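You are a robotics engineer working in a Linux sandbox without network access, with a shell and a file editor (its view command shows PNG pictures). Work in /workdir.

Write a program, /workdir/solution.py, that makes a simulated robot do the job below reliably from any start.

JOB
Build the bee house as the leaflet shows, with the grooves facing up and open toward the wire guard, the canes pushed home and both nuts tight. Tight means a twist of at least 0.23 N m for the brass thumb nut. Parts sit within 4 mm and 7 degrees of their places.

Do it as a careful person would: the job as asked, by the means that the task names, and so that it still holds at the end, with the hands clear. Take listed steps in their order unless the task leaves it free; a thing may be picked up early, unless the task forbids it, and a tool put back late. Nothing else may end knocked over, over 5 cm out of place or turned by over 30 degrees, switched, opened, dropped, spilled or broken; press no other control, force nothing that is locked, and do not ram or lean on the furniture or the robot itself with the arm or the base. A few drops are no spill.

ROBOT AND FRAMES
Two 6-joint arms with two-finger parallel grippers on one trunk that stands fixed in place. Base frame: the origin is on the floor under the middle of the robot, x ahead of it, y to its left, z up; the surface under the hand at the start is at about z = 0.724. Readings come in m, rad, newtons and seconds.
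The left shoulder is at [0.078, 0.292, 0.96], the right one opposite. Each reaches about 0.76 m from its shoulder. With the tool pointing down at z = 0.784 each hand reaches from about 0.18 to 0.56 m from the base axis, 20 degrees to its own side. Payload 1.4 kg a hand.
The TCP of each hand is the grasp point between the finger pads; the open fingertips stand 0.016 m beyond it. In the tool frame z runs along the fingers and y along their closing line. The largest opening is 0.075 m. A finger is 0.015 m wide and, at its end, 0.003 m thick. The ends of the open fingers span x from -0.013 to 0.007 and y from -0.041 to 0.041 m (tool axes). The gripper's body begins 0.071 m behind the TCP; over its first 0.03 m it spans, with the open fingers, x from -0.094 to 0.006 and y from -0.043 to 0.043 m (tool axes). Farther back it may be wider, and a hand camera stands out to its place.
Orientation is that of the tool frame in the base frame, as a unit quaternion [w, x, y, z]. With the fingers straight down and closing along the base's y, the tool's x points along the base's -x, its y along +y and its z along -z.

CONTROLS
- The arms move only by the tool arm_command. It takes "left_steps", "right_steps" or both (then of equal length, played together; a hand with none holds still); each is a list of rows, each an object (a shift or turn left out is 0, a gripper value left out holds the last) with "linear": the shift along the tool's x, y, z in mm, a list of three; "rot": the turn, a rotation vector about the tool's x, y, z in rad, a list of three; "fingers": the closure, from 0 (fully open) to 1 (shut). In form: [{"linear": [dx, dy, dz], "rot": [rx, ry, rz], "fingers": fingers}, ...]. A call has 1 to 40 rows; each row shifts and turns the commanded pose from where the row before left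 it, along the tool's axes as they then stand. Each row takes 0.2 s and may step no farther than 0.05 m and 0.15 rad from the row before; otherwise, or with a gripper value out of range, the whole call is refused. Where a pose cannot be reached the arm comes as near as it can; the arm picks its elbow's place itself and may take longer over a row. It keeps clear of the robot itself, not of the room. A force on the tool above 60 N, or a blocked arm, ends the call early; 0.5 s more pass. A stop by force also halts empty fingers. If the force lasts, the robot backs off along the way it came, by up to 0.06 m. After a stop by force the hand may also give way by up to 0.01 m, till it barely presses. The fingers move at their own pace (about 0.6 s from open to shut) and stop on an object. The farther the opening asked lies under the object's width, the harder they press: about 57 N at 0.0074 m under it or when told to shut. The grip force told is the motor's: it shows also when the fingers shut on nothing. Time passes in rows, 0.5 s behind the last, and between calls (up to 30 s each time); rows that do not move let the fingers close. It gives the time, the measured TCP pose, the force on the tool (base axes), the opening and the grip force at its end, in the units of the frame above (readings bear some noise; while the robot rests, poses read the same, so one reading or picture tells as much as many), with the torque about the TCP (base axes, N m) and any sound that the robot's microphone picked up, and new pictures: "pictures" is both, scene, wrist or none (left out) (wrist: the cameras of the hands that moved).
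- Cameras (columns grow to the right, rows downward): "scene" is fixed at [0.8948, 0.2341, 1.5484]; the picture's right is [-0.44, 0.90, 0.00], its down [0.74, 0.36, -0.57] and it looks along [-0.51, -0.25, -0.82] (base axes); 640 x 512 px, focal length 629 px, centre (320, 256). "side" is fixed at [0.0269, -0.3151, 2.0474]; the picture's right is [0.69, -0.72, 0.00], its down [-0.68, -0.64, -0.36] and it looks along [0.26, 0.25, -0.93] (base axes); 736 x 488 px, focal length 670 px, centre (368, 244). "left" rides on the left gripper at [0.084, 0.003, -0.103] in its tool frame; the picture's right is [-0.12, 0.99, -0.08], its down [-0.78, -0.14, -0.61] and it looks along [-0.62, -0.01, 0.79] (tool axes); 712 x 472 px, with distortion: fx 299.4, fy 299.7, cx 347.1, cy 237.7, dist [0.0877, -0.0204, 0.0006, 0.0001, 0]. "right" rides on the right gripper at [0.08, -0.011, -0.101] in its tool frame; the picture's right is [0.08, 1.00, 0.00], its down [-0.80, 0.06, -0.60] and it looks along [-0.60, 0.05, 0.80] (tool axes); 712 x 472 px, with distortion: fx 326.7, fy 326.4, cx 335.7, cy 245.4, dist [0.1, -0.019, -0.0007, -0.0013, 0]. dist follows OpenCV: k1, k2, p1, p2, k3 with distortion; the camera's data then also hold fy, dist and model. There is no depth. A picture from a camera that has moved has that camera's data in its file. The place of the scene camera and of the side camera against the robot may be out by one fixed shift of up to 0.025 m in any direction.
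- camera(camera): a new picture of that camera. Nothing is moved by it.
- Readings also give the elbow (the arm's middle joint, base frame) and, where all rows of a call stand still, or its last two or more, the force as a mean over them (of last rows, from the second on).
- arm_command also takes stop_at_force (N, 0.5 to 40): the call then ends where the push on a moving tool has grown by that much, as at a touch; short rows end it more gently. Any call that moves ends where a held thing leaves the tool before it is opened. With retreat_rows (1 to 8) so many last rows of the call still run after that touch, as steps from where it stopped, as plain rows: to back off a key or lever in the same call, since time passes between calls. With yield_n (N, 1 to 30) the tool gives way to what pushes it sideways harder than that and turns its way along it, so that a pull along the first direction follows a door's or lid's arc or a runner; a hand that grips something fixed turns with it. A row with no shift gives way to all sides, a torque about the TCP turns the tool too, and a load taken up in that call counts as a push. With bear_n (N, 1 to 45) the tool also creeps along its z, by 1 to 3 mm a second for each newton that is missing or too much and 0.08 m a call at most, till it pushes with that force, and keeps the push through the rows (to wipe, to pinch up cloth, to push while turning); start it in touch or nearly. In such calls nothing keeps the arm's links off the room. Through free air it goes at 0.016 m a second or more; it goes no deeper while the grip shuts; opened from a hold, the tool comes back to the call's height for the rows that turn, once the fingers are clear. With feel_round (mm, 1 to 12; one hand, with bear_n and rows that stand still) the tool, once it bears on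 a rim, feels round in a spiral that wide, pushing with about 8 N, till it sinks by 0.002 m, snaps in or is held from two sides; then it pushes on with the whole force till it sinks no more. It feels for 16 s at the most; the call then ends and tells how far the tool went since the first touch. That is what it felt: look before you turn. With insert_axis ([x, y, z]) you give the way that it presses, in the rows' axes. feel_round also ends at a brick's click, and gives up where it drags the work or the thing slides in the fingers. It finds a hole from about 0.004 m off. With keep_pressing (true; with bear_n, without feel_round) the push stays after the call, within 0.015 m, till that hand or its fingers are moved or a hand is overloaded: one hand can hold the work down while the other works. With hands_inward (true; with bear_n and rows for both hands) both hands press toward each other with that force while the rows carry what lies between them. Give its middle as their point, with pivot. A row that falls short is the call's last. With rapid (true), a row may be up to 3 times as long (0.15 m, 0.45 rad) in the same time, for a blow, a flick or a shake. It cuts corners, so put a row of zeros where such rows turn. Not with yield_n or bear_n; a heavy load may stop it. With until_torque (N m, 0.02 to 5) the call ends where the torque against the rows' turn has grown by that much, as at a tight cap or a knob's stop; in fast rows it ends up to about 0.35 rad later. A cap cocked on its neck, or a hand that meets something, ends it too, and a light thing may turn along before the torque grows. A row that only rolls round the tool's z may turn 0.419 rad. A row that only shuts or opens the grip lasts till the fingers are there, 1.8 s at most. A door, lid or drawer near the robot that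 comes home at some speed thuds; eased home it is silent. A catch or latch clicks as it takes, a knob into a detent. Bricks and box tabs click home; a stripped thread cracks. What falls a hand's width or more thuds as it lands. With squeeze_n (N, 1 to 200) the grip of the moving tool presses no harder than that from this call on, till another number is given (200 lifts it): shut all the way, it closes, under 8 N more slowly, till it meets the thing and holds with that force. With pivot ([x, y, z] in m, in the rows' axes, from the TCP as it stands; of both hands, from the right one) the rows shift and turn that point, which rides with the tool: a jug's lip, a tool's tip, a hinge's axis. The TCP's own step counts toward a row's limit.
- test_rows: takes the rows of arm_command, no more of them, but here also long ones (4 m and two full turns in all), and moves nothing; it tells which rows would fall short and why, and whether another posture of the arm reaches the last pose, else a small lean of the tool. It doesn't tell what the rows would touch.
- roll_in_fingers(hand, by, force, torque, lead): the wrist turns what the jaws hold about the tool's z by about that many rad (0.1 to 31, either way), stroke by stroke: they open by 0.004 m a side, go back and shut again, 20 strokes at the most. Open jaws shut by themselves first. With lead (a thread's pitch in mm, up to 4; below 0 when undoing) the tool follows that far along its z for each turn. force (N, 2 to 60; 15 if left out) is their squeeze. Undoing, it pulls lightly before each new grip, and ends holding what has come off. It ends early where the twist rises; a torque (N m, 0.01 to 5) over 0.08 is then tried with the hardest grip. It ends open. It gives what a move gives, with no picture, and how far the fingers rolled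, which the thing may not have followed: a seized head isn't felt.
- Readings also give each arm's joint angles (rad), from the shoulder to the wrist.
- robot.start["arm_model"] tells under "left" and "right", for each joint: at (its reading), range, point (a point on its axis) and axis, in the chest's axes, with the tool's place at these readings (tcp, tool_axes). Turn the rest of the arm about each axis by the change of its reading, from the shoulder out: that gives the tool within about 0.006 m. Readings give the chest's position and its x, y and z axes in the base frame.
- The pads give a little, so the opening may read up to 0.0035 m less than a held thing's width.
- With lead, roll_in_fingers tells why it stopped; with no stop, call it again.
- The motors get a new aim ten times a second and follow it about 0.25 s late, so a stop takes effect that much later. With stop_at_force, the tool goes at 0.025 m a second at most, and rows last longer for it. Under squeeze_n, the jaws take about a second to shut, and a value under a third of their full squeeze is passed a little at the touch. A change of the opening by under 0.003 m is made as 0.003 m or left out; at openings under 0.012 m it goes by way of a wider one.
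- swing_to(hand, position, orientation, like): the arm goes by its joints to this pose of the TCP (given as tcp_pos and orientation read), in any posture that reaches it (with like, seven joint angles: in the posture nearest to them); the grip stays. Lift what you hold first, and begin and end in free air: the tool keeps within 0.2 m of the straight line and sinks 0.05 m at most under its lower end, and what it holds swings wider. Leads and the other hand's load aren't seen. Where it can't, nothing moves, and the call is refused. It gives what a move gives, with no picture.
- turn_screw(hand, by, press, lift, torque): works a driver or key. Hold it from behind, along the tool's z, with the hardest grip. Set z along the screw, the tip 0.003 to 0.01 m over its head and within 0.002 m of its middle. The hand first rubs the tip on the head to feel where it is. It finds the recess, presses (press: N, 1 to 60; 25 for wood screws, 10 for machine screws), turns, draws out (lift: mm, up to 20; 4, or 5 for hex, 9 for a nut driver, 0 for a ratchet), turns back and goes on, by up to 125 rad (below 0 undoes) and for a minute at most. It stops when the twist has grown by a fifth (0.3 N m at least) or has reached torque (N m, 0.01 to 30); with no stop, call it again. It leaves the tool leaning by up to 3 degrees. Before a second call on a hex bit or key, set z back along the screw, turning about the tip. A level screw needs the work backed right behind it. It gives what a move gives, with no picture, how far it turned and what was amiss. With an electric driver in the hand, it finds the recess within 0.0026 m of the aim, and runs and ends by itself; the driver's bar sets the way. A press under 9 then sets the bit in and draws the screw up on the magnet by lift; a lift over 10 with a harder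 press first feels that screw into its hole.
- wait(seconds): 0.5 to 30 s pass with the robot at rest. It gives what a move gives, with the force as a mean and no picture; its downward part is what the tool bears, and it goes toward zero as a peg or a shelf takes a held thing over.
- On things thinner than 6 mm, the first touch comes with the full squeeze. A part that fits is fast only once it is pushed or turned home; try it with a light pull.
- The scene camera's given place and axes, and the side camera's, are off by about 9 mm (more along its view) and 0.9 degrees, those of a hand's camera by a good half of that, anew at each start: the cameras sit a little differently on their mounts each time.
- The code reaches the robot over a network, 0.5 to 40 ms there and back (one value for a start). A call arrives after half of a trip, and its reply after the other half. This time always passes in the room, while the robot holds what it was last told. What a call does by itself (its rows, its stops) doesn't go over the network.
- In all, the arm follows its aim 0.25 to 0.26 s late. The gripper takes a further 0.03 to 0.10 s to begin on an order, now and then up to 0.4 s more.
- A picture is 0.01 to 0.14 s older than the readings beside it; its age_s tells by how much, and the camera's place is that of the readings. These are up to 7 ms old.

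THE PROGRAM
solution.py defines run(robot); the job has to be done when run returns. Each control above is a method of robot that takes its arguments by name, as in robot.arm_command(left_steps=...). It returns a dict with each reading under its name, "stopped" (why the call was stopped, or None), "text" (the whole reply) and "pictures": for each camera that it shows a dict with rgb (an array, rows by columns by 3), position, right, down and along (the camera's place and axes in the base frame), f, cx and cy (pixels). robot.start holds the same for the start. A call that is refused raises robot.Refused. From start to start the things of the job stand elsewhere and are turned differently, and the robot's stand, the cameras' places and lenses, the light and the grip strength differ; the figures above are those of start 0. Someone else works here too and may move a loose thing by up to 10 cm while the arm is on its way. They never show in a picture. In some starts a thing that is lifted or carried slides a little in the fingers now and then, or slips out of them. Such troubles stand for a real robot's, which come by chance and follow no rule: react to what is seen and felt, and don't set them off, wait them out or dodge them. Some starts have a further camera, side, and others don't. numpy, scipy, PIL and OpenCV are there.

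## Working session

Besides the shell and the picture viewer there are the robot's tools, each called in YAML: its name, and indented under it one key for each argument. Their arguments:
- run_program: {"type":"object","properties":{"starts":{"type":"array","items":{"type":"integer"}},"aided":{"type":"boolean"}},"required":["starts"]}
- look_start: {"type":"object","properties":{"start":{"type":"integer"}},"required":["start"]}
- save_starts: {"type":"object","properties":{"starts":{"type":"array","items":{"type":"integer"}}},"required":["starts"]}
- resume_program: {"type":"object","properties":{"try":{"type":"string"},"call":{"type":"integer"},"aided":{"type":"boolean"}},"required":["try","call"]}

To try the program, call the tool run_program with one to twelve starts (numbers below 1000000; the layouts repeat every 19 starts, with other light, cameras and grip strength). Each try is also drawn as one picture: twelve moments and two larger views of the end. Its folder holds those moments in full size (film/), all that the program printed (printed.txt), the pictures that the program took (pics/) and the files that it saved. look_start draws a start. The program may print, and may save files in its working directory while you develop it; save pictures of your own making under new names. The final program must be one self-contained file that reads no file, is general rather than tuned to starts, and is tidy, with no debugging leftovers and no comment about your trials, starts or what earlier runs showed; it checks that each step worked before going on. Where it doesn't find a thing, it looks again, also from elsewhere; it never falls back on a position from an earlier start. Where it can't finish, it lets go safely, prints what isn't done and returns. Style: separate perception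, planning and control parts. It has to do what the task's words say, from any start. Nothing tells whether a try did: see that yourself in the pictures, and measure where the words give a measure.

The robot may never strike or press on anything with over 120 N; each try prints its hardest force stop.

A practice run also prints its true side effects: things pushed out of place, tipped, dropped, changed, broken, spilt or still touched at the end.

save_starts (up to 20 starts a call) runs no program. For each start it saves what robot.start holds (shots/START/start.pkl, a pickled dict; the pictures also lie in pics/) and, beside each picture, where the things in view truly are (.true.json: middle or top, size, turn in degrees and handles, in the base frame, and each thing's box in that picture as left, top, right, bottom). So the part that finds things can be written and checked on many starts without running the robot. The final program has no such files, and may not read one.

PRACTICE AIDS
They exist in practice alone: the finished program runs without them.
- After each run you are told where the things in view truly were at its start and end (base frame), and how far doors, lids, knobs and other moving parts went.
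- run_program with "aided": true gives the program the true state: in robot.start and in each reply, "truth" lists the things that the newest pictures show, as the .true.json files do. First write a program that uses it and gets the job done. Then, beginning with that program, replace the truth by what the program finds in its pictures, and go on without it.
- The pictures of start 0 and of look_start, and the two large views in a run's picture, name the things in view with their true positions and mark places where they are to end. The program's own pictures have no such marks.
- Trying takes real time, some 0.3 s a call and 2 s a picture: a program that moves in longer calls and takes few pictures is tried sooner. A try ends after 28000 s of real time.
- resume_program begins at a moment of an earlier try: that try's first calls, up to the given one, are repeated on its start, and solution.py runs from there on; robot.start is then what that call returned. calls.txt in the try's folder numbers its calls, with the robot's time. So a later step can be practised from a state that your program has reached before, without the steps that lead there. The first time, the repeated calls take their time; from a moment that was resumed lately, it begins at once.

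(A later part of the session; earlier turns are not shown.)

View /workdir/tmp/a.png

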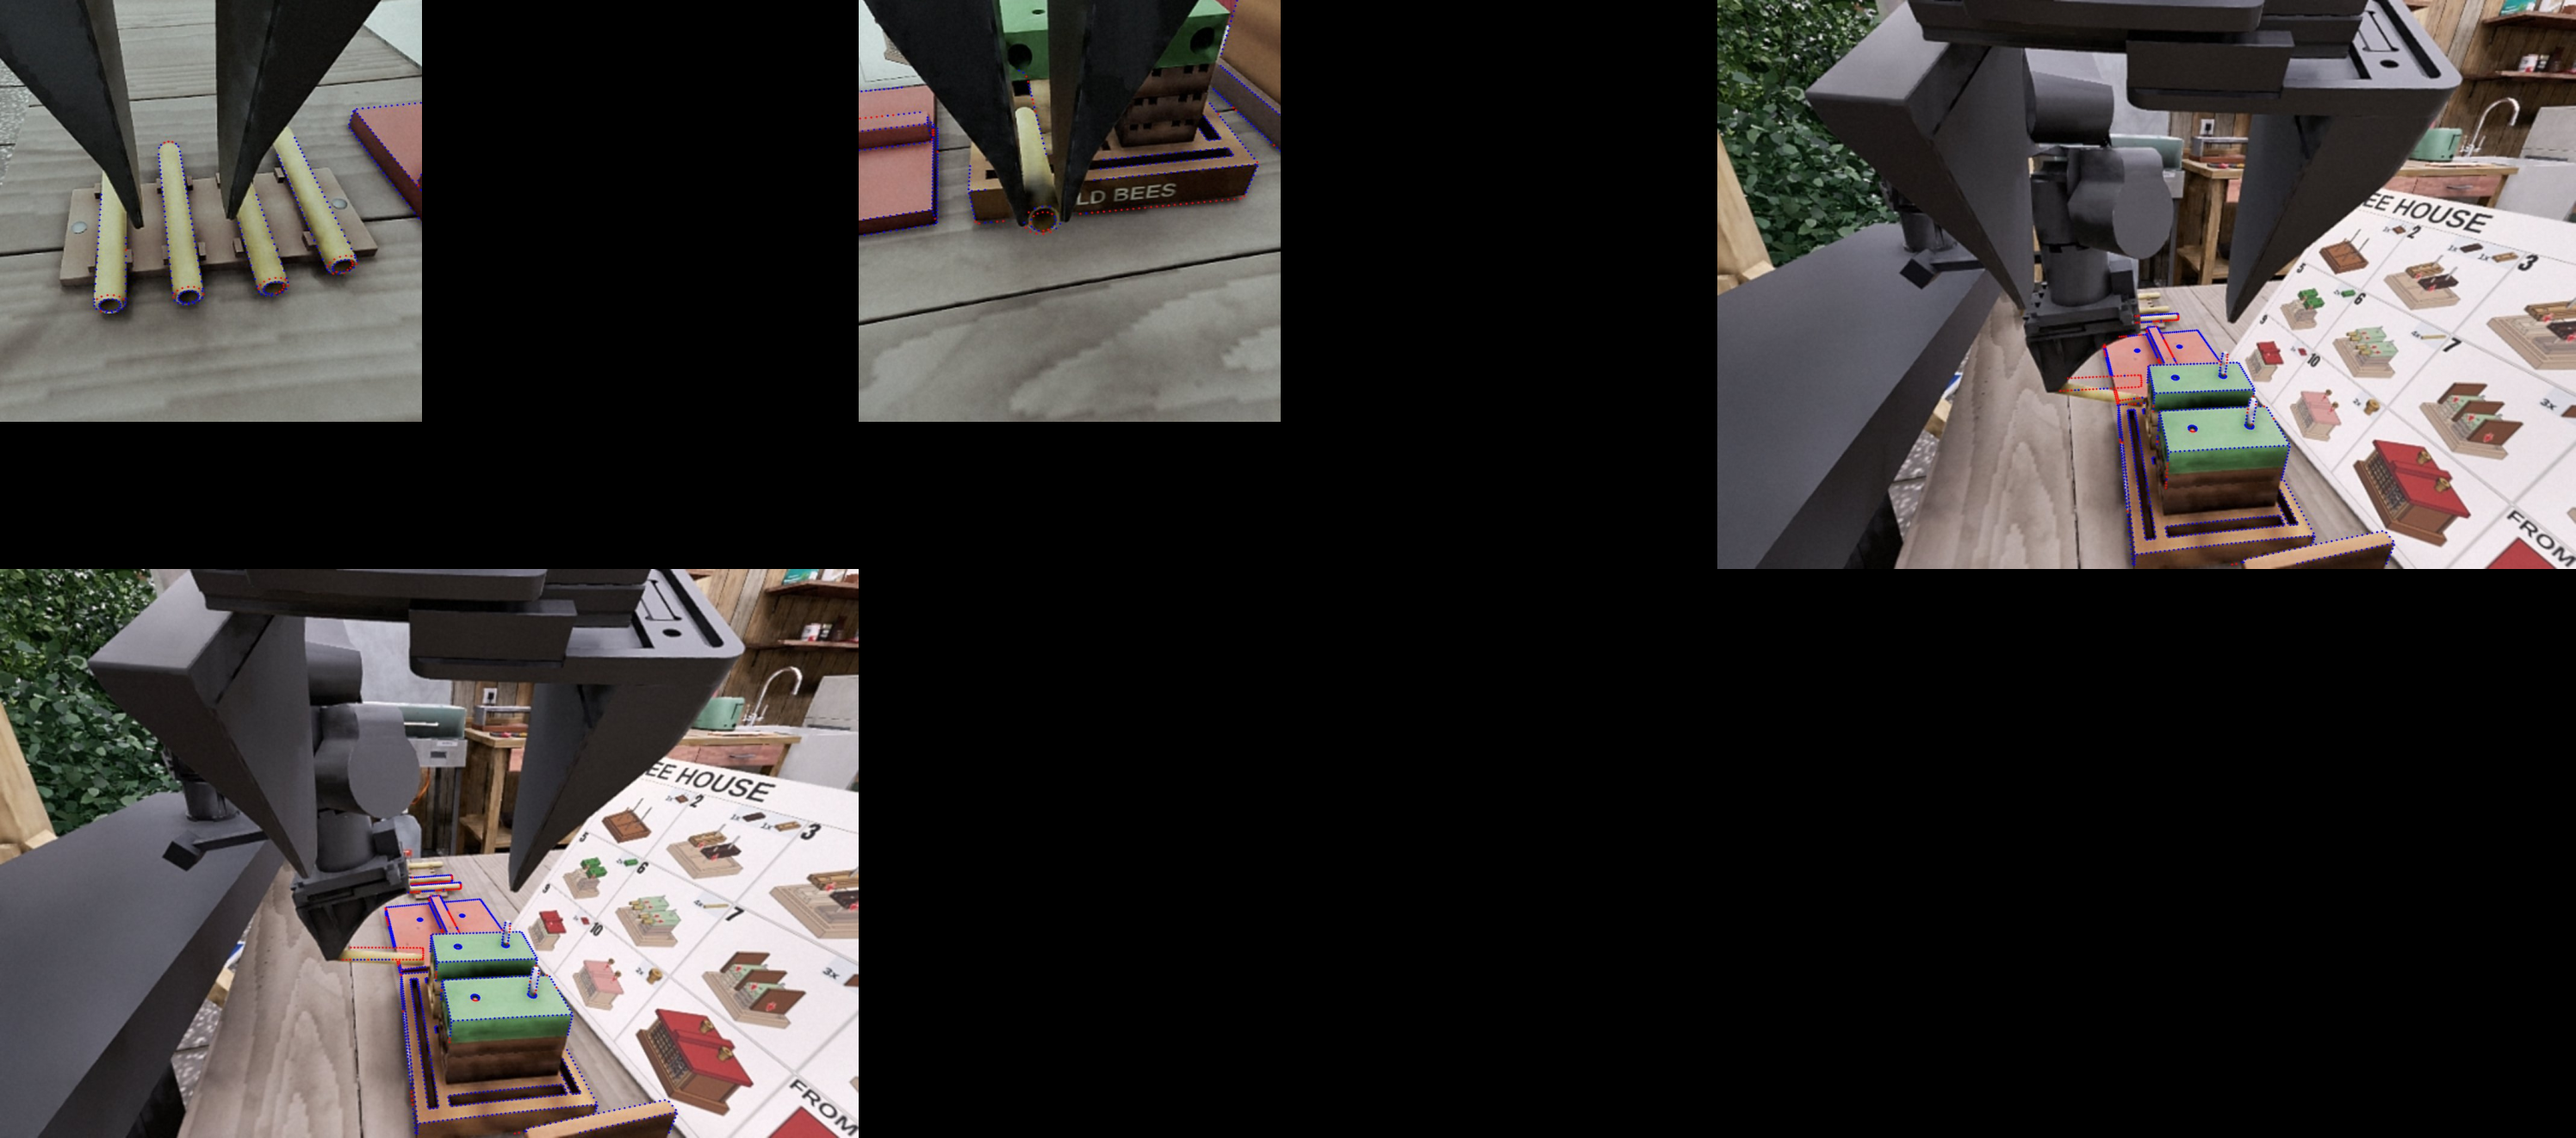

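```bash
cd /workdir && wc -l src/* && cat mk && ls dev tmp | head -80
```

```text
   219 src/10_geometry.py
   327 src/20_shapes.py
   294 src/30_perception.py
   138 src/35_calibration.py
   244 src/40_room.py
   498 src/50_planning.py
   109 src/60_hand.py
   476 src/70_job.py
  2305 total
#!/bin/bash
cd /workdir; if [ -z "$1" ]; then cat src/*.py | grep -v -E '^\s*(trace|trace_look|save)\(' > solution.py; else (cat src/*.py | sed 's/^def run(robot)/def main(robot)/'; cat dev/rec.py dev/$1.py) > solution.py; fi; python3 -m py_compile solution.py && wc -l solution.py
dev:
base.py
dry.py
e1.py
e10.py
e11.py
e2.py
e3.py
e4.py
e5.py
e6.py
e7.py
e8.py
e9.py
full.py
lib.py
mkrooms.py
rec.py
replay.py
sub.py

tmp:
a.png
all.py
b.png
b0.pkl
b1.pkl
b1.py
b10.pkl
b11.pkl
b12.pkl
b13.pkl
b14.pkl
b15.pkl
b16.pkl
b17.pkl
b18.pkl
b2.pkl
b3.pkl
b4.pkl
b5.pkl
b6.pkl
b7.pkl
b8.pkl
b9.pkl
c.py
c1.py
c2.py
c3.py
cal0.pkl
cal1.pkl
cal10.pkl
cal11.pkl
cal12.pkl
cal13.pkl
cal14.pkl
cal15.pkl
cal16.pkl
cal17.pkl
cal18.pkl
cal2.pkl
cal3.pkl
cal4.pkl
cal5.pkl
cal6.pkl
cal7.pkl
cal8.pkl
cal9.pkl
ch.py
d0.py
d1.py
d2.py
d3.py
dims.pkl
drops.py
dry.txt
e.py
ed.py
end.py
f.py
```

```bash
cd /workdir && cat src/70*
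```

```text
# =============================================================================
# Control: the job
# =============================================================================

SURVEY = {
    "left": [(290, 130, 930, 0, -15), (400, 150, 930, -10, 5), (290, 330, 930, 0, -20), (300, 250, 930, 55, 5),
             (440, 340, 930, 0, 0), (400, 330, 920, -60, 15), (300, 360, 930, -10, 20), (500, 300, 930, 0, 15)],
    "right": [(250, -240, 950, -50, 10), (250, -245, 930, 0, -12), (380, -170, 930, -10, 0), (330, -170, 920, 60, 10),
              (290, -70, 930, 0, -15), (400, -70, 930, 10, 10), (350, -100, 920, -45, 20), (300, -170, 930, 0, 20)],
}


def survey(robot, hands):
    """Views of the whole table from both hands."""
    views = [hand.view for hand in hands]
    for places in zip(*(SURVEY[hand.side] for hand in hands)):
        rows = [hand.rows(hand.paced(hand.joints_for(straight(hand.pose, pose(*place) @ DOWN)), 230))
                for hand, place in zip(hands, places)]
        count = max(map(len, rows)) + 1
        reply = robot.arm_command(pictures="wrist", **{
            hand.side + "_steps": some + [{"linear": [0, 0, 0]}] * (count - len(some)) for hand, some in zip(hands, rows)})
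        for hand in hands:
            hand.read(reply)
            views.append(View(hand.picture, hand.arm, hand.joints, hand.width))
    return views


class Builder:
    """Carries out the steps with both hands, looking before and after each."""

    PATIENCE, TIGHT = 7, 0.36

    def __init__(self, robot):
        self.robot = robot
        self.hands = [Hand(robot, side) for side in ("left", "right")]
        self.room = Room(survey(robot, self.hands))
        self.planner = Planner(self.room, self.hands)
        self.steps = leaflet_steps()

    @property
    def floor(self):
        return self.room.all(FLOOR)[0]

    def look(self, hands, doubts):
        """Corrects the hands, their loads and the parts in view by a picture from each hand."""
        for hand in hands:
            picture = hand.picture or self.robot.camera(camera=hand.side)["pictures"][hand.side]
            hand.view = View(picture, hand.arm, hand.joints, hand.width, self.planner.other(hand).solids)
            hand.drift, hand.picture = np.eye(4), None
            if hand.held:
                hand.held.attach(hand.view)
        fit = self.room.observe([hand.view for hand in hands], doubts)
        for hand in hands:
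            hand.drift = twist(untwist(hand.view.pose @ inverse(hand.arm.tool(hand.joints) @ hand.arm.mount())))
            if hand.held:
                hand.held.attach(hand)
        trace_look(self, hands, doubts, fit)
        return fit

    def travel(self, hand, tool, width=None, picture=False):
        """Takes a hand to a pose by a free way; the other hand makes room if it has to."""
        other = self.planner.other(hand)
        way = self.planner.route(hand, tool, width or hand.width)
        near = self.planner.berth(hand, arm_solids(hand.arm, hand.arm.joints(tool), tool, OPEN, hand.load)[None])[0] < 30
        if (way is None or near) and tool is not self.planner.homes[hand]:
            self.park(other)
            way = self.planner.route(hand, tool, width or hand.width)
        if way is None:
            raise Setback(f"no free way for the {hand.side} hand")
        hand.fly(way, width, picture=picture)

    def park(self, hand):
        if norm((hand.pose - self.planner.homes[hand])[:3, 3]) > 20:
            self.travel(hand, self.planner.homes[hand])

    def watch(self, hand, point, parts, skip=0, height=70):
        """Brings a hand's camera to where it sees these parts; tells whether there is such a place."""
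        for tool in self.planner.viewpoints(hand, point, parts, height)[skip:skip + 3]:
            if norm((tool - hand.pose)[:3, 3]) < 30 and np.trace(tool[:3, :3].T @ hand.pose[:3, :3]) > 2.95:
                return True
            if self.planner.route(hand, tool, hand.width) is not None:
                self.travel(hand, tool, None if hand.held else OPEN, picture=True)
                return True
        return False

    def search(self, shape, near=(400, 0)):
        """Looks for one more part of a shape: from three sides round a place, then all over the table."""
        places = np.array(list(itertools.product((250, 450, 650), range(-480, 480, 190))))
        places = sorted(places[self.planner.inland(places) > -120], key=lambda place: norm(place - near))
        views = []
        for number, place in enumerate(np.array([near] * 3 + places)):
            ghosts = [Part(shape, pose(*place + offset, self.room.table)) for offset in itertools.product((-70, 0, 70), repeat=2)]
            for hand in sorted(self.hands, key=lambda hand: norm(hand.arm.base[:2] - place)):
                if not hand.held and self.watch(hand, ghosts[4].middle, ghosts, skip=6 * number * (number < 3), height=160):
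                    self.look([hand], {})
                    views, area = views[-2:] + [hand.view], (place - 140, place + 140)
                    found = len(views) > 1 and self.room.detect_fallen(shape, views, *area)
                    if found := found or number > 1 and self.room.detect(shape, views, 1, *area):
                        self.room.resolve(found, views)
                        return found[0]
                    break
        raise Setback(f"no {shape.name} is to be seen")

    def find_again(self, part):
        """Searches for a part that is not where it was; what it carries has gone with it."""
        family, parts, clutter = self.room.family(part), self.room.parts, self.room.clutter
        self.room.parts = [other for other in parts if other not in family]
        self.room.clutter = np.concatenate([clutter, solids_of(family)])
        try:
            found = self.search(assembly(part, family), part.middle[:2])
        finally:
            self.room.parts, self.room.clutter = parts, clutter
        part.pose, part.direction_proof, part.failed_grasps = found.pose, found.direction_proof, []

    def confirm(self, hand, part):
        """Looks at a resting part; if it is not where it was, it is searched for."""
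        doubt = (1, 0.5, 0, 3, 0, 0.5) if part.parent else (15, 2, 0, 0, 0, 1) if part.shape is CANE else NUDGED
        if self.look([hand], {part: TUMBLED if part.face else doubt}).quality(part) < 0.5:
            self.relocate([hand], part.parent or part)

    def check_house(self, eyes, doubts=()):
        if self.look(eyes, {self.floor: NUDGED, **dict(doubts)}).quality(self.floor, unseen=1.0) < 0.5:
            self.relocate(eyes, self.floor)

    def relocate(self, eyes, part):
        if self.look(eyes, {part: PUSHED}).quality(part) < 0.55:
            self.find_again(part)
            raise Setback(f"the {part.shape.name} has been moved")

    def grip(self, hand, part, grasp):
        """Looks at a part from just above and shuts the fingers on it."""
        grasps, before = grasps_on(part.shape, part.face), part.pose
        self.travel(hand, shift(z=42) @ part.pose @ grasp, grasps.opening, picture=True)
        self.confirm(hand, part)
        if part.shape is BLOCK and not part.face and part.direction_proof < 6 - self.planner.setbacks / 2:
            self.watch(hand, part.middle, [Part(BLOCK_ENDS, part.pose)], skip=self.planner.setbacks // 2)
            self.confirm(hand, part)
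            raise Setback("the bores of the cane block are not to be seen")
        if dot(before[:3, 0], part.pose[:3, 0]) < 0:
            raise Setback(f"the {part.shape.name} lies the other way round")
        tool = part.pose @ grasp
        hand.glide(shift(z=30) @ tool, tool)
        trace("   at grip", (inverse(tool) @ hand.pose)[:3, 3])
        hand.set_width(0)
        trace("   width", hand.width)
        if not grasps.holds(hand.width):
            part.failed_grasps.append(grasp)
            hand.set_width(grasps.opening)
            hand.glide(shift(z=42) @ tool)
            raise Setback(f"the grasp of the {part.shape.name} failed")

    def pick(self, hand, part, grasp):
        self.grip(hand, part, grasp)
        hand.held, hand.held_width = part, hand.width
        part.attach(hand)
        part.local = shift(y=-transform(inverse(hand.pose), part.middle)[1]) @ part.local
        hand.glide(shift(z=100 if part.shape in WALLS else 35) @ hand.pose, speed=120)

    def let_go(self, hand, parent, width, *way):
        hand.set_width(width)
        hand.held.attach(parent)
        hand.held = None
        hand.glide(*way, speed=140, picture=True)

    def put_down(self, hand, spot):
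        part = hand.held
        self.travel(hand, shift(z=35) @ spot @ inverse(part.local), picture=True)
        self.look([hand], {})
        tool = spot @ inverse(part.local)
        hand.glide(shift(z=25) @ tool, shift(z=-1.5) @ tool)
        self.let_go(hand, None, GRASPS[part.shape].opening, shift(z=42) @ tool)
        part.pose = spot
        self.confirm(hand, part)

    def move(self, part, hand, grasp, spot):
        self.pick(hand, part, grasp)
        self.put_down(hand, spot)

    def slide(self, hand, part, touch, move):
        """Slides a flat part over the table with the fingertips."""
        self.travel(hand, shift(z=30) @ part.pose @ touch, 0, picture=True)
        self.confirm(hand, part)
        hand.glide(part.pose @ touch)
        hand.glide(move @ part.pose @ touch, speed=60, force=-6 * Z)
        part.pose = shift(*transform(hand.pose - part.pose @ touch, 16 * Z)[:2]) @ part.pose
        trace("   slid", hand.force, coordinates(part.pose))
        hand.glide(shift(z=40) @ hand.pose)
        hand.set_width(OPEN, picture=True)
        self.relocate([hand], part)
        trace("   slid", coordinates(part.pose))

    def offset(self, part, goal):
        """How far a part is out of its seat along the way, and its miss across it (floor's axes)."""
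        miss = (inverse(self.floor.pose) @ part.pose - goal.seat)[:3, 3]
        return miss @ goal.way_out, miss - (miss @ goal.way_out) * goal.way_out

    def tool_at(self, hand, goal, distance):
        return self.floor.pose @ goal.at(distance) @ inverse(hand.held.local)

    def pass_gate(self, hand, goal, gate, eyes):
        """Takes the held part through a gate; while it is held up, it is drawn back, looked at and tried again."""
        part = hand.held
        on_rod = part.shape not in (CANE, *WALLS)
        ends = np.outer([-1, 1], X * (ROD_X * (part.shape is not NUT) if on_rod else part.shape.bounds[1, 0]))

        def lag_behind(frame):
            return (transform(inverse(self.floor.pose) @ part.pose - frame, ends) @ goal.way_out).max()

        for attempt in range(18 if on_rod else 7):
            if attempt == 4:
                self.add_witness(eyes, part)
            way = entry(goal, gate, unit(-part.local[0, :3] * [1, 1, 0]), attempt)
            if (attempt % 3 == 1 if on_rod else attempt) or (attempt == 0 and part.shape in (ROOF, NUT, *WALLS)):
                hand.glide(self.floor.pose @ shift(*7 * goal.way_out) @ way[0] @ inverse(part.local), picture=True)
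                self.check_house(eyes)
                trace("   before", coordinates(inverse(self.floor.pose @ shift(*7 * goal.way_out) @ way[0]) @ part.pose))
                if lag_behind(way[0]) > 20:
                    break
            tools = self.floor.pose @ way @ inverse(part.local)
            hand.glide(shift(*rotate(self.floor.pose, 4 * goal.way_out)) @ tools[0], tools[0])
            if norm(hand.force) < 3:
                hand.trim()
            hand.play(hand.joints_for(tools), picture=not on_rod)
            if not on_rod:
                self.check_house(eyes)
            trace("   fed", attempt, lag_behind(way[-1]), self.offset(part, goal)[1], hand.force)
            if lag_behind(way[-1]) < (6 if part.shape is CANE else 4.5):
                return
            hand.glide(shift(*rotate(self.floor.pose, 8 * goal.way_out)) @ hand.pose)
        hand.glide(self.tool_at(hand, goal, goal.clear))
        raise Setback(f"the {part.shape.name} does not go in")

    def add_witness(self, eyes, part):
        """Lets the other hand look on too, if it can."""
        other = self.planner.other(eyes[0])
        if other not in eyes and self.watch(other, (part.middle + self.floor.middle) / 2, [part, self.floor]):
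            eyes.append(other)

    def push_home(self, goal):
        """Pushes a part into its seat with the shut fingers, and looks where it ends."""
        hand, tool = self.planner.push(goal.part, goal)

        def tool_at(distance):
            return self.floor.pose @ goal.at(distance) @ tool

        self.travel(hand, tool_at(max(goal.gap + 16, goal.slack + 10)), 0, picture=True)
        self.check_house([hand])
        hand.glide(tool_at(-10), speed=45, picture=True)
        goal.part.local = goal.seat
        self.check_house([hand])
        lag = max(transform(hand.pose - tool_at(0), 16 * Z) @ rotate(self.floor.pose, goal.way_out), 0)
        trace("   pushed", transform(hand.pose - tool_at(0), 16 * Z), hand.force)
        goal.part.local = goal.at(lag)
        hand.glide(tool_at(lag + 22), picture=True)
        self.inspect([hand], goal, 0.2 if goal.shape in WALLS else 5)

    def inspect(self, eyes, goal, doubt):
        """Looks where a part sits that has been let go; along its way it may be off by the doubt."""
        part = goal.part
        fit = self.look(eyes, {self.floor: NUDGED, part: np.r_[np.where(goal.way_out, doubt, 1), 1, min(doubt, 3), 1]})
        trace("   placed", fit.quality(part), coordinates(inverse(goal.seat) @ part.local))
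        if fit.quality(part, unseen=1.0) < 0.35:
            part.attach(None)
            goal.part = None
            self.find_again(part)
            raise Setback(f"the {part.shape.name} has not stayed in its place")

    def seat(self, goal):
        """Makes sure that a fitted part is home; if it will not go, it counts as loose again."""
        for limit in (2, 2.5, 3):
            if goal.gap > limit:
                self.push_home(goal)
        if goal.gap > 4:
            goal.part.attach(None)
            goal.part = None
            raise Setback(f"the {goal.shape.name} does not go home")

    def fit(self, hand, goal):
        """Brings the held part into its seat and lets go of it."""
        part = hand.held
        risk = self.planner.fitting(hand, part, goal, inverse(part.local)[None])
        part.local = part.local @ inverse(alike_turns(part.shape)[risk.argmin()])
        self.travel(hand, self.tool_at(hand, goal, goal.clear), picture=True)
        eyes = [hand]
        if part.shape in (ROOF, NUT):
            self.add_witness(eyes, part)
        self.check_house(eyes)
        trace("   hover", coordinates(inverse(self.floor.pose @ goal.at(goal.clear)) @ part.pose), "grasp", coordinates(inverse(part.local) @ DOWN))
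        for gate in goal.gates:
            self.pass_gate(hand, goal, gate, eyes)
        distance = self.planner.release_distance(hand, goal)
        distance = max(distance + 4, 40) if part.shape is CANE else distance - 0.5
        hand.glide(self.tool_at(hand, goal, distance))
        trace("   release", distance, *self.offset(part, goal), hand.force)
        away = shift(z=ROD_TOP + 35 - transform(inverse(self.floor.pose), hand.pose[:3, 3])[2]) @ hand.pose
        self.let_go(hand, self.floor, GRASPS[part.shape].width + 7, away)
        goal.part, part.local = part, goal.at(distance * (part.shape is CANE))
        self.inspect(eyes, goal, 5 + goal.gap / 5)

    def bring_floor_near(self, place):
        """Clears a work place and slides the house toward it."""
        def near(aim):
            return norm((coordinates(self.floor.pose)[[0, 1, 3]] - aim) @ np.linalg.inv(WORK_SPREAD)) < 1.4

        for hand in self.hands:
            if hand.held:
                self.put_down(hand, self.planner.resting_place(hand))
        for nut in self.room.loose(NUT):
            if move := not nut.face and self.planner.clearing(nut):
                self.move(nut, *move)
        end = place
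        for _ in range(6):
            if near(end):
                return
            frames, end = self.planner.floor_path(place)
            if near(end):
                return
            hand, grasp, count = self.planner.stroke(frames)
            trace("stroke", hand.side, coordinates(grasp @ DOWN), count)
            self.park(self.planner.other(hand))
            self.drag(hand, grasp, frames[1:count])

    def drag(self, hand, grasp, frames):
        """Slides the house along some poses, pushing on where its friction holds the soft arm back."""
        self.grip(hand, self.floor, grasp)
        self.floor.attach(hand)
        tools, force = frames @ inverse(self.floor.local), np.zeros(3)
        try:
            hand.glide(*tools, speed=70)
            while norm(miss := transform(tools[-1] - hand.pose, 9 * Z) * [1, 1, 0]) > 6 and norm(force) < 9:
                trace("   dragged", hand.force, force, miss)
                force += unit(miss) * min(0.17 * norm(miss), 5)
                hand.glide(tools[-1], speed=50, force=force)
            trace("   dragged", hand.force, force, miss)
            hand.glide(hand.pose)
        finally:
            x, y, _, yaw = coordinates(self.floor.pose @ shift(z=70))[:4]
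            self.floor.local, self.floor.parent = pose(x, y, frames[0, 2, 3], yaw), None
            hand.set_width(GRASPS[FLOOR].opening)
        hand.glide(shift(z=75) @ hand.pose, picture=True)
        self.relocate([hand], self.floor)
        trace("   floor", coordinates(self.floor.pose))

    def turn(self, hand, tools, firm):
        """Turns a nut by one stroke; tells the largest twist and the last pose that was reached.

        A firm stroke bears down, so that the house stays put, and goes in steps that shorten as the twist rises.
        """
        hand.set_width(0, squeeze_n=200 if firm else 15)
        path, done, twists = hand.pressing(hand.joints_for(tools), -Z * (14 if firm else 3)), 0, [0.0]
        held = GRASPS[NUT].holds(hand.width)
        while held and done < len(path) - 1 and twists[-1] < self.TIGHT and np.sum(np.array(twists) > 0.2) < 7:
            count = len(path) if not firm else 3 if done and twists[-1] < 0.12 else 1
            start, done = done, min(done + count, len(path) - 1)
            hand.play(path[[start, *range(start, done + 1)]])
            twists.append(hand.torque)
            trace("   turned", firm, done, hand.torque, hand.force)
        hand.glide(hand.pose)
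        hand.set_width(GRASPS[NUT].width + 11, squeeze_n=200)
        if not held:
            raise Setback("the grasp of the nut failed")
        return max(twists) * firm, done

    def tighten(self, nut):
        """Runs a nut down with a light grip, then turns it firmly until the wrist feels enough twist."""
        hand, stroke = self.planner.sweep(nut)
        self.park(self.planner.other(hand))
        self.travel(hand, shift(*nut.pose[:3, 3] + 40 * Z) @ stroke[0], GRASPS[NUT].opening, picture=True)
        self.check_house([hand])
        hand.glide(shift(*nut.pose[:3, 3] + 25 * Z) @ stroke[0], shift(*nut.pose[:3, 3]) @ stroke[0], picture=True)
        slips = 0
        for turns in np.arange(0, 12, len(stroke) / 50):
            self.check_house([hand], {nut: ON_THREAD})
            gap, tools = nut.local[2, 3] - WALL_TOP - ROOF.level, shift(*nut.pose[:3, 3]) @ stroke
            trace("  nut", hand.side, len(stroke), gap, (hand.pose - tools[0])[:3, 3], coordinates(self.floor.pose)[[0, 1, 3]])
            largest, done = self.turn(hand, tools, firm=gap < 1.0 or turns > 7.5)
            slips += largest > 0.8 * self.TIGHT
            if largest >= self.TIGHT or slips == 2:
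                hand.glide(shift(z=45) @ hand.pose)
                return
            hand.play(hand.joints_for(tools[done::-1]), picture=True)
        raise Setback("the nut does not get tight")

    def take_next(self, goals):
        """Takes up a part for one of these goals, or first sets it upright or brings it within reach."""
        for part in self.room.parts:
            if part.face and not part.parent:
                return self.move(part, *self.planner.righting(part))
        cost, _, part, hand, grasp = self.planner.choose(goals)
        trace("PLAN", part.shape.name, hand.side, cost, coordinates(part.pose)[[0, 1, 3]], coordinates(grasp @ DOWN)[[0, 3, 4]])
        risk = self.planner.taking(hand, part, part.pose, grasp[None])[0] if cost < np.inf else cost
        if risk > 7 and part.shape in (PALE_TRAY, DARK_TRAY, BLOCK, ROOF):
            effort, slider, touch, move = self.planner.slide(part)
            if effort < risk:
                trace("slide", risk, effort, slider.side, move[:2, 3], coordinates(part.pose @ touch @ DOWN))
                return self.slide(slider, part, touch, move)
        if cost == np.inf:
            raise Setback(f"the {part.shape.name} is out of reach")
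        self.pick(hand, part, grasp)

    def advance(self, goals):
        """Reaches one of these goals and takes it off the list."""
        for _ in range(12):
            for goal in goals:
                if goal.part:
                    self.seat(goal)
                    return goals.remove(goal)
            hand = next((hand for hand in self.hands if hand.held), None)
            if not hand:
                self.take_next(goals)
                continue
            goal, spot = self.planner.destination(hand, goals)
            if spot is None:
                self.fit(hand, goal)
            else:
                self.put_down(hand, spot)
        raise Setback(f"no grasp suits the {goals[0].shape.name}")

    def take_stock(self):
        """Searches for what has slipped out of a hand or has not been seen yet."""
        for hand in self.hands:
            if hand.held and hand.width < hand.held_width / 2:
                part, hand.held = hand.held, None
                part.attach(None)
                self.find_again(part)
        while missing := self.room.missing():
            self.search(missing[0])

    def persist(self, task, *arguments):
        """Carries out a task, trying it again after a setback."""
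        for self.planner.setbacks in range(self.PATIENCE + 1):
            save(self)
            try:
                self.take_stock()
                return task(*arguments)
            except (Setback, self.robot.Refused) as setback:
                trace("SETBACK", setback)
                if self.planner.setbacks == self.PATIENCE:
                    raise Setback(setback) from None

    def build(self):
        for goals in filter(None, self.steps):
            if goals[0].shape in WORK_PLACES:
                self.persist(self.bring_floor_near, WORK_PLACES[goals[0].shape])
            while goals:
                self.persist(self.advance, goals)
        nuts = self.room.all(NUT)
        for nut in nuts + nuts[:1]:
            self.persist(self.tighten, nut)

    def withdraw(self):
        """Sets down what the hands still hold and takes them clear."""
        for hand in self.hands:
            with contextlib.suppress(Setback):
                if hand.held:
                    self.put_down(hand, self.planner.resting_place(hand))
            with contextlib.suppress(Setback):
                if hand.held:
                    hand.glide(shift(z=self.room.table - hand.held.solids[..., 2].min()) @ hand.pose, stop_at_force=6)
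            with contextlib.suppress(Setback):
                if hand.held:
                    self.let_go(hand, None, GRASPS[hand.held.shape].opening, shift(z=60) @ hand.pose)
                self.park(hand)


def run(robot):
    builder = Builder(robot)
    try:
        builder.build()
        print("The bee house is built and both nuts are tight.")
    except Setback as setback:
        left = [f"fitting a {goal.shape.name}" for goals in builder.steps for goal in goals] + ["tightening the nuts"]
        print(f"Stopped because {setback}. Not done: {', '.join(dict.fromkeys(left))}.")
    builder.withdraw()
```

```bash
cd /workdir && cat src/40* src/60*
```

```text
# =============================================================================
# Perception: the things on the table
# =============================================================================

KIT = {FLOOR: 1, LOADED_RACK: 1, STAND: 1, ROOF: 1, PALE_TRAY: 3, BLOCK: 2, DARK_TRAY: 3, CANE: 4, NUT: 2}
PROOF = {PALE_TRAY: 0.6, STAND: 0.6, BLOCK: 0.5, FLOOR: 0.42, LOADED_RACK: 0.42, ROOF: 0.42, NUT: 0.42}
LOOK_ALIKE = {PALE_TRAY: DARK_TRAY, DARK_TRAY: PALE_TRAY}
# How far a thing may be from where it is thought to be (mm and degrees, in its own frame).
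IN_HAND, NUT_IN_HAND = (2.5, 1.2, 2, 0.7, 3, 1), (1.5, 1.5, 2, 0.1, 0.1, 0.1)
IN_SLOT, IN_SEAT = (0.7, 0.4, 0.5, 1.5, 0.4, 0.4), (0.5, 0.5, 0.5, 0.7, 0.7, 0.7)
ON_TABLE, ON_THREAD = (1.5, 1.5, 0.4, 0.2, 0.2, 1), (0.3, 0.3, 1.5, 0, 0, 0)
NUDGED, PUSHED, TUMBLED = (3, 3, 0, 0, 0, 2), (8, 8, 0, 0, 0, 7), (3, 3, 3, 7, 7, 4)
CAMERA_SHIFT, CAMERA_DRIFT = (3, 3, 3, 0, 0, 0), (2, 2, 2, 0.5, 0.5, 0.5)


def view_worth(part, view, hiders):
    """How much of a part a view shows, and how closely."""
    edges = visible_edges(part, view, hiders)
    return np.sum(edges["length"] * edges["weight"] * (200 / norm(edges["point"] - view.eye)) ** 1.5)


def brightness(part, view):
    """How bright a part's middle line is against the whole picture."""
    line = transform(part.pose, np.outer(np.linspace(-0.9, 0.9, 21), X * part.shape.bounds[1, 0]))
    return np.median(sample(view.colours, view.project(line))[:, 0]) / np.median(view.colours[view.clear > 0, 0])


def bore_evidence(block, view, hiders):
    """How strongly a view tells that a block's bores are in its front end rather than in its back."""
    evidence = 0.0
    for end in (-1, 1):
        grid = [(51 * end, y + dy, BORE_Z + dz) for y in (-BORE_Y, 0, BORE_Y) for dy in (-2, 0, 2) for dz in (0, 2, 4)]
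        points = transform(block.pose, grid)
        sight = view.eye - points[13]
        size = 12 * view.focal * end * dot(sight, block.pose[:3, 0]) / dot(sight, sight)
        if size > 4 and view.shows(points, hiders).all():
            left, middle, right = sample(view.colours, view.project(points))[:, 0].reshape(3, -1).mean(1) + 5
            evidence -= end * min(size - 3, 9) * np.clip((0.8 - max(left, right) / middle) / 0.12, -1, 1)
    return evidence


def mesh_evidence(wall, views, hiders):
    """How much fine detail the views show on a wall's faces."""
    details = [np.zeros(1)]
    for view in views:
        side = np.sign(transform(inverse(wall.pose), view.eye)[1])
        points = transform(wall.pose, [(x, 4 * side, z) for x in range(-56, 57, 4) for z in range(30, 77, 3)])
        shown = view.shows(points, hiders) & (np.abs(unit(view.eye - points) @ wall.pose[:3, 1]) > 0.2)
        details.append(norm(sample(edge_field(view.colours), view.project(points))[shown, :2]))
    return np.concatenate(details).mean()


class Room:
    """The table's height, the parts on it and the obstacles round them."""

    LOW, HIGH = np.array([120.0, -680.0]), np.array([840.0, 560.0])

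    def __init__(self, views):
        self.table, self.parts, self.sightings, self.astray = 720.0, [], {}, set()
        calibration = Calibration(views)
        for shape in (FLOOR, LOADED_RACK, STAND, ROOF, PALE_TRAY, BLOCK, DARK_TRAY):
            right_end = min([self.HIGH[1]] + [part.middle[1] for part in self.parts if shape is STAND])
            self.detect(shape, views, KIT[shape], high=(self.HIGH[0], right_end))
            self.table = np.median([part.pose[2, 3] for part in self.parts] or [self.table])
        flat = [part for part in self.parts if part.shape is not STAND]
        if len(flat) >= 3:
            calibration.level([(part.pose[:3, 3], self.sightings[part]) for part in flat])
            self.table = calibration.table
        for part in self.parts:
            x, y, _, yaw = coordinates(part.pose)[:4]
            part.pose = pose(x, y, self.table, yaw)
            Fit([part], self.sightings[part], self.parts, {part: (3, 3, 1, 0.2, 0.2, 2)}, (3, 2, 1, 0.5))
        for shape in (CANE, NUT):
            self.detect(shape, views, KIT[shape])
        self.resolve(self.parts, views)
        if self.all(CANE):
            middle = np.mean([cane.middle for cane in self.all(CANE)], 0)
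            self.parts.append(Part(CANE_RACK, pose(*middle[:2], self.table, coordinates(self.all(CANE)[0].pose)[3])))
        self.clutter = self.columns(calibration.points[np.bincount(calibration.point_of, calibration.misfit < 1) >= 3])

    def all(self, shape):
        return [part for part in self.parts if part.shape is shape]

    def loose(self, shape):
        return [part for part in self.all(shape) if part.parent not in self.all(FLOOR)]

    def family(self, part):
        return [other for other in self.parts if part in (other, other.parent)]

    def missing(self):
        """The shapes of which the kit has more than the room."""
        shapes = [LOADED_RACK if part.shape is WALL_RACK else part.shape for part in self.parts] + [STAND]
        return [shape for shape, count in KIT.items() if shapes.count(shape) < count]

    def hiders(self, part):
        return face_planes(solids_of(self.parts, part))

    def resolve(self, parts, views):
        """Reads from the views what the outlines of newly found parts leave open."""
        for part in list(parts):
            if part.shape is BLOCK:
                self.orient(part, views)
            elif part.shape is LOADED_RACK:
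                self.unload(part, views)

    def orient(self, block, views):
        """Turns a block's model round if the views so far show its bores at the other end."""
        block.direction_proof += sum(bore_evidence(block, view, self.hiders(block)) for view in views)
        if block.direction_proof < 0:
            block.local, block.direction_proof = block.local @ BLOCK.half_turn, -block.direction_proof

    def unload(self, rack, views):
        """Splits the loaded rack into the rack and its five walls."""
        rack.shape = WALL_RACK
        walls = [Part(shape, rack.pose @ shift(0, y, RACK_BOTTOM))
                 for y, shape in zip(RACK_SLOTS, itertools.cycle((SHORT_WALL, LONG_WALL)))]
        self.parts += walls
        for wall in walls:
            wall.attach(rack)
        trace("mesh", np.array([mesh_evidence(wall, views, self.hiders(wall)) for wall in walls[1::2]]))
        max(walls[1::2], key=lambda wall: mesh_evidence(wall, views, self.hiders(wall))).shape = GUARD

    def columns(self, points):
        """Solids under the points that stand above the table and belong to no known part."""
        above = (points[:, 2] > self.table + 25) & (points[:, 2] < self.table + 400) & (points[:, 0] > 200)
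        points = points[above & ~np.any([part.covers(points, 12) for part in self.parts], 0) & (points[:, 0] < 900)]
        points = points[(norm(points[:, None] - points) < 60).sum(1) >= 3]
        cells = np.round(points[:, :2] / [30, 120])
        groups = [points[(cells == cell).all(1)] for cell in np.unique(cells, axis=0)]
        return np.reshape([corners((*group.min(0)[:2] - (3, 30), self.table), group.max(0) + (40, 30, 10))
                           for group in groups], (-1, 8, 3))

    def detect(self, shape, views, count, low=LOW, high=HIGH):
        """Searches the views for so many more parts of a shape; they join the room."""
        height = self.table + (CANE_HEIGHT - 2 if shape is CANE else 0)
        known = [part for part in self.parts if part.shape is not CANE_RACK]
        hiders, qualities, tries = face_planes(solids_of(known)), {}, 0
        for x, y, yaw, _ in EdgeMap(views, height + shape.level, low, high).search(shape):
            sure = [part for part, quality in qualities.items() if quality > 0.68]
            if len(sure) == count or tries > 2 * count + 3:
                break
            guess = Part(shape, pose(x, y, height, yaw))
            if not guess.overlaps(known + sure):
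                best = sorted(views, key=lambda view: -view_worth(guess, view, hiders))[:5]
                quality, part = self.identify(guess, best)
                tries += 1
                if shape is CANE:
                    quality *= min(1.0, brightness(part, best[0]) / 1.15) ** 2
                if part.shape is shape and quality > PROOF.get(shape, 0.55):
                    qualities[part], self.sightings[part] = quality, best
        found = []
        for part in sorted(qualities, key=qualities.get, reverse=True):
            if len(found) < count and not part.overlaps(found):
                found.append(part)
        self.parts += found
        trace("detect", shape.name, len(found), np.array(sorted(qualities.values())[::-1]))
        return found

    def detect_fallen(self, shape, views, low, high):
        """Searches some views for one more part that may lie on any face or lean on other things."""
        known, evidence = face_planes(solids_of(self.parts)), {}

        def free(frame):
            return ((known[..., :3] @ Part(shape, frame).middle + known[..., 3]).max(1) > 2).all()

        for face, rest in enumerate(shape.rests):
            outline, lifts = (lying(shape, rest), [0]) if face else (shape, [0, 8, 16, 24])
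            places = [(score, pose(x, y, height, yaw)) for height in self.table + np.array(lifts)
                      for x, y, yaw, score in EdgeMap(views, height + outline.level, low, high).search(outline)[:40]]
            frames = [frame for _, frame in sorted(places, key=lambda place: -place[0]) if free(frame @ rest)]
            turns = [np.eye(4)] + [shape.half_turn] * (outline.symmetry == 1)
            for frame, turn in itertools.product(frames[:2 * len(lifts) + 1], turns):
                part = Part(shape, frame @ turn @ rest)
                seek(part, [part], views, self.parts, TUMBLED)
                fit = Fit([part], views, self.parts, {part: TUMBLED}, (3, 2, 1, 0.5))
                if fit.quality(part) > 0.66 and free(part.pose) and part.solids[..., 2].min() > self.table - 3.5:
                    evidence[part] = (fit.quality(part) - 0.6) * fit.seen[part]
        found = sorted(evidence, key=evidence.get)[-1:]
        for part in found:
            x, y, z, yaw = coordinates(part.pose)[:4]
            trace("detect fallen", shape.name, evidence[part], coordinates(part.pose), self.table)
            if part.pose[2, 2] > 0.9993 and abs(z - self.table) < 2.5:
                part.pose = pose(x, y, (z + self.table) / 2, yaw)
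        self.parts += found
        return found

    def identify(self, guess, views):
        """The best fit near a guess, also turned round or of the shape that looks alike, with its quality."""
        shapes = [guess.shape] + ([LOOK_ALIKE[guess.shape]] if guess.shape in LOOK_ALIKE else [])
        turns = [np.eye(4)] + [guess.shape.half_turn] * (guess.shape.symmetry == 1 and guess.shape not in (BLOCK, STAND))
        parts = [Part(shape, guess.pose @ turn) for shape in shapes for turn in turns]
        fits = [Fit([part], views, self.parts, {part: (5, 5, 4, 0.6, 0.6, 3)}, (5, 3, 2, 1, 0.5)) for part in parts]
        return max(((fit.quality(part), part) for fit, part in zip(fits, parts)), key=lambda pair: pair[0])

    def looseness(self, part):
        if part.parent in self.parts:
            return IN_SLOT if part.shape in WALLS else IN_SEAT
        if part.parent:
            return NUT_IN_HAND if part.shape is NUT else IN_HAND
        return ON_TABLE

    def base(self, part):
        return part.parent if part.parent in self.parts else part

    def observe(self, views, doubts):
        """Brings fresh views and the parts in them into agreement; some parts may be farther off, by their doubts.

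        A thing on the table that the views do not confirm keeps its pose, and is sought more widely next time.
        """
        priors = {item: item.local for item in self.parts + views}
        held = [part for part in self.parts if part.parent in views]
        resting = [part for part in self.parts if not self.base(part).parent and part.shape is not CANE_RACK]
        shown, blind = [], []
        for view in views:
            worth = {part: view_worth(part, view, self.hiders(part)) for part in resting}
            best = [part for part in sorted(worth, key=worth.get, reverse=True)[:7] if worth[part] > 25]
            marks = [part for part in best if self.base(part) not in self.astray]
            trace("    worth", sum(map(worth.get, marks)))
            if sum(map(worth.get, marks)) > 150:
                seek(view, marks, [view], self.parts, CAMERA_SHIFT)
            else:
                blind.append(view)
            shown += best
        doubts = ({part: self.looseness(part) for part in held} | doubts
                  | {part: PUSHED for part in map(self.base, shown) if part in self.astray})
        for part, spreads in doubts.items():
            family = [part] + [child for child in shown if child.parent is part]
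            seek(part, family, [part.parent] if part.parent in blind else views, self.parts, spreads)
            if part.parent in blind:
                seek(part.parent, family, [view for view in views if view not in blind], self.parts, CAMERA_SHIFT)
        parts = list(dict.fromkeys([*doubts, *shown]))
        bases = list(dict.fromkeys(map(self.base, parts)))
        spreads = {part: np.maximum(self.looseness(part), doubts.get(part, 0)) for part in parts + bases}
        fit = Fit(parts, views, self.parts, spreads | dict.fromkeys(views, CAMERA_DRIFT), (2.5, 1.5, 1, 0.5, 0.5), priors)
        unconfirmed = {part for part in bases if not part.parent and fit.quality(part, unseen=1.0) < 0.5}
        self.astray = self.astray - set(bases) | unconfirmed
        for part in spreads:
            if self.base(part) in unconfirmed:
                part.local = priors[part]
            elif part in self.loose(BLOCK) and fit.quality(part) > 0.6:
                self.orient(part, views)
        return fit


# =============================================================================
# Control: the hands
# =============================================================================

class Hand:
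    """One arm with its gripper: turns paths of the true tool pose into rows, and keeps the readings."""

    FRICTION = np.array([0.003, 0.007, 0.002, 0.0005, 0.0035, 0.002])
    STIFFNESS = np.array([80.0, 80, 80, 10, 10, 10])

    def __init__(self, robot, side):
        self.robot, self.side = robot, side
        self.arm = Kinematics(side)
        self.held, self.held_width, self.drift = None, 0.0, np.eye(4)
        self.lead = np.zeros(6)
        self.read(robot.start)
        self.aim = self.wanted = self.reading
        self.arm.bracket = inverse(self.reading) @ camera_pose(robot.start["pictures"][side])
        self.view = View(robot.start["pictures"][side], self.arm, self.joints, self.width)

    def read(self, reply):
        side = self.side
        turn = Rotation.from_quat(reply[side + "_orientation"], scalar_first=True)
        self.reading = rigid(turn.as_matrix(), 1000 * np.array(reply[side + "_tcp_pos"]))
        self.joints = self.arm.nominal_joints(self.reading)
        self.width = 1000 * reply[side + "_width"]
        self.force, self.torque = np.array(reply[side + "_force"]), reply[side + "_wrist_torque"][2]
        self.picture = (reply.get("pictures") or {}).get(side)
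        self.stopped = reply.get("stopped") or "hand out of reach" in reply.get("text", "")
        if self.stopped:
            self.aim = self.reading

    @property
    def pose(self):
        return self.drift @ self.arm.tool(self.joints)

    @property
    def load(self):
        return placed(self.held.local, self.held.shape.solids) if self.held else NO_SOLIDS

    @property
    def solids(self):
        return arm_solids(self.arm, self.joints, self.pose, self.width)

    def joints_for(self, tools):
        return self.arm.joints(inverse(self.drift) @ tools)

    def paced(self, joints, speed):
        """A path of joint angles cut into the steps of single rows, with a gentle start and end."""
        tools = self.arm.nominal_tool(joints)
        steps = untwist(inverse(tools[:-1]) @ tools[1:])
        distance = np.r_[0, np.cumsum(np.maximum(norm(steps[:, :3]), 330 * norm(steps[:, 3:])) + 1e-6)]
        clock = np.linspace(0, 1, int(7.5 * distance[-1] / speed) + 3)
        eased = distance[-1] * clock ** 2 * (3 - 2 * clock)
        return np.column_stack([np.interp(eased, distance, angles) for angles in joints.T])

    def pressing(self, joints, force):
        """The aims for the soft joints at which the fingertips push with a force."""
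        return joints + self.arm.torques(joints, force) / self.STIFFNESS

    def rows(self, path):
        """Rows along a path of joint angles, leading each joint by what its friction and the load hold back."""
        rows, self.wanted = [], self.arm.nominal_tool(path[-1])
        for before, after in itertools.pairwise(self.pressing(path, Z * (self.held.shape.weight if self.held else 0))):
            self.lead = np.clip(self.lead + 4 * (after - before), -self.FRICTION, self.FRICTION)
            target = self.arm.nominal_tool(after + self.lead)
            step = untwist(inverse(self.aim) @ target)
            count = int(max(norm(step[:3]) / 49, norm(step[3:]) / 0.148)) + 1
            for aim in self.aim @ twist(np.outer(np.arange(1, count + 1) / count, step)):
                step = untwist(inverse(self.aim) @ aim)
                rows.append({"linear": step[:3].tolist(), "rot": step[3:].tolist()})
                self.aim = twist(untwist(aim))
        return rows

    def command(self, rows, picture=False, **options):
        for start in range(0, len(rows), 40):
            last = start + 40 >= len(rows)
            self.read(self.robot.arm_command(**{self.side + "_steps": rows[start:start + 40]},
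                                             pictures="wrist" if picture and last else "none", **options))
            if self.stopped:
                raise Setback(f"the {self.side} hand was held up")

    def play(self, joints, speed=None, width=None, **options):
        """Moves along a path of joint angles; without a speed, each of its steps takes one row."""
        rows = self.rows(self.paced(joints, speed) if speed else joints) + [{"linear": [0, 0, 0]}]
        if width is not None:
            rows[0]["fingers"] = 1 - width / OPEN
        self.command(rows, **options)

    def trim(self):
        """Learns from how far off the hand has come to rest after a move through free air."""
        miss = untwist(inverse(self.wanted) @ self.reading)
        self.aim = self.aim @ twist(miss * np.clip(norm(miss[:3]) / 10, 0.35, 1))
        trace("    trim", self.side[0], (self.reading - self.wanted)[:3, 3], np.degrees(miss[3:]))

    def fly(self, joints, width, **options):
        self.drift = np.eye(4)
        self.play(joints, 220, width, **options)
        self.trim()

    def glide(self, *tools, speed=80, force=(0, 0, 0), **options):
        """Moves the tool along straight lines through these poses, pushing on what it touches with a force."""
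        way = np.concatenate([straight(*pair) for pair in itertools.pairwise([self.pose, *tools])])
        self.play(np.r_[[self.joints], self.pressing(self.joints_for(way), force)], speed, **options)

    def set_width(self, width, **options):
        self.command([{"fingers": float(np.clip(1 - width / OPEN, 0, 1))}], **options)
```

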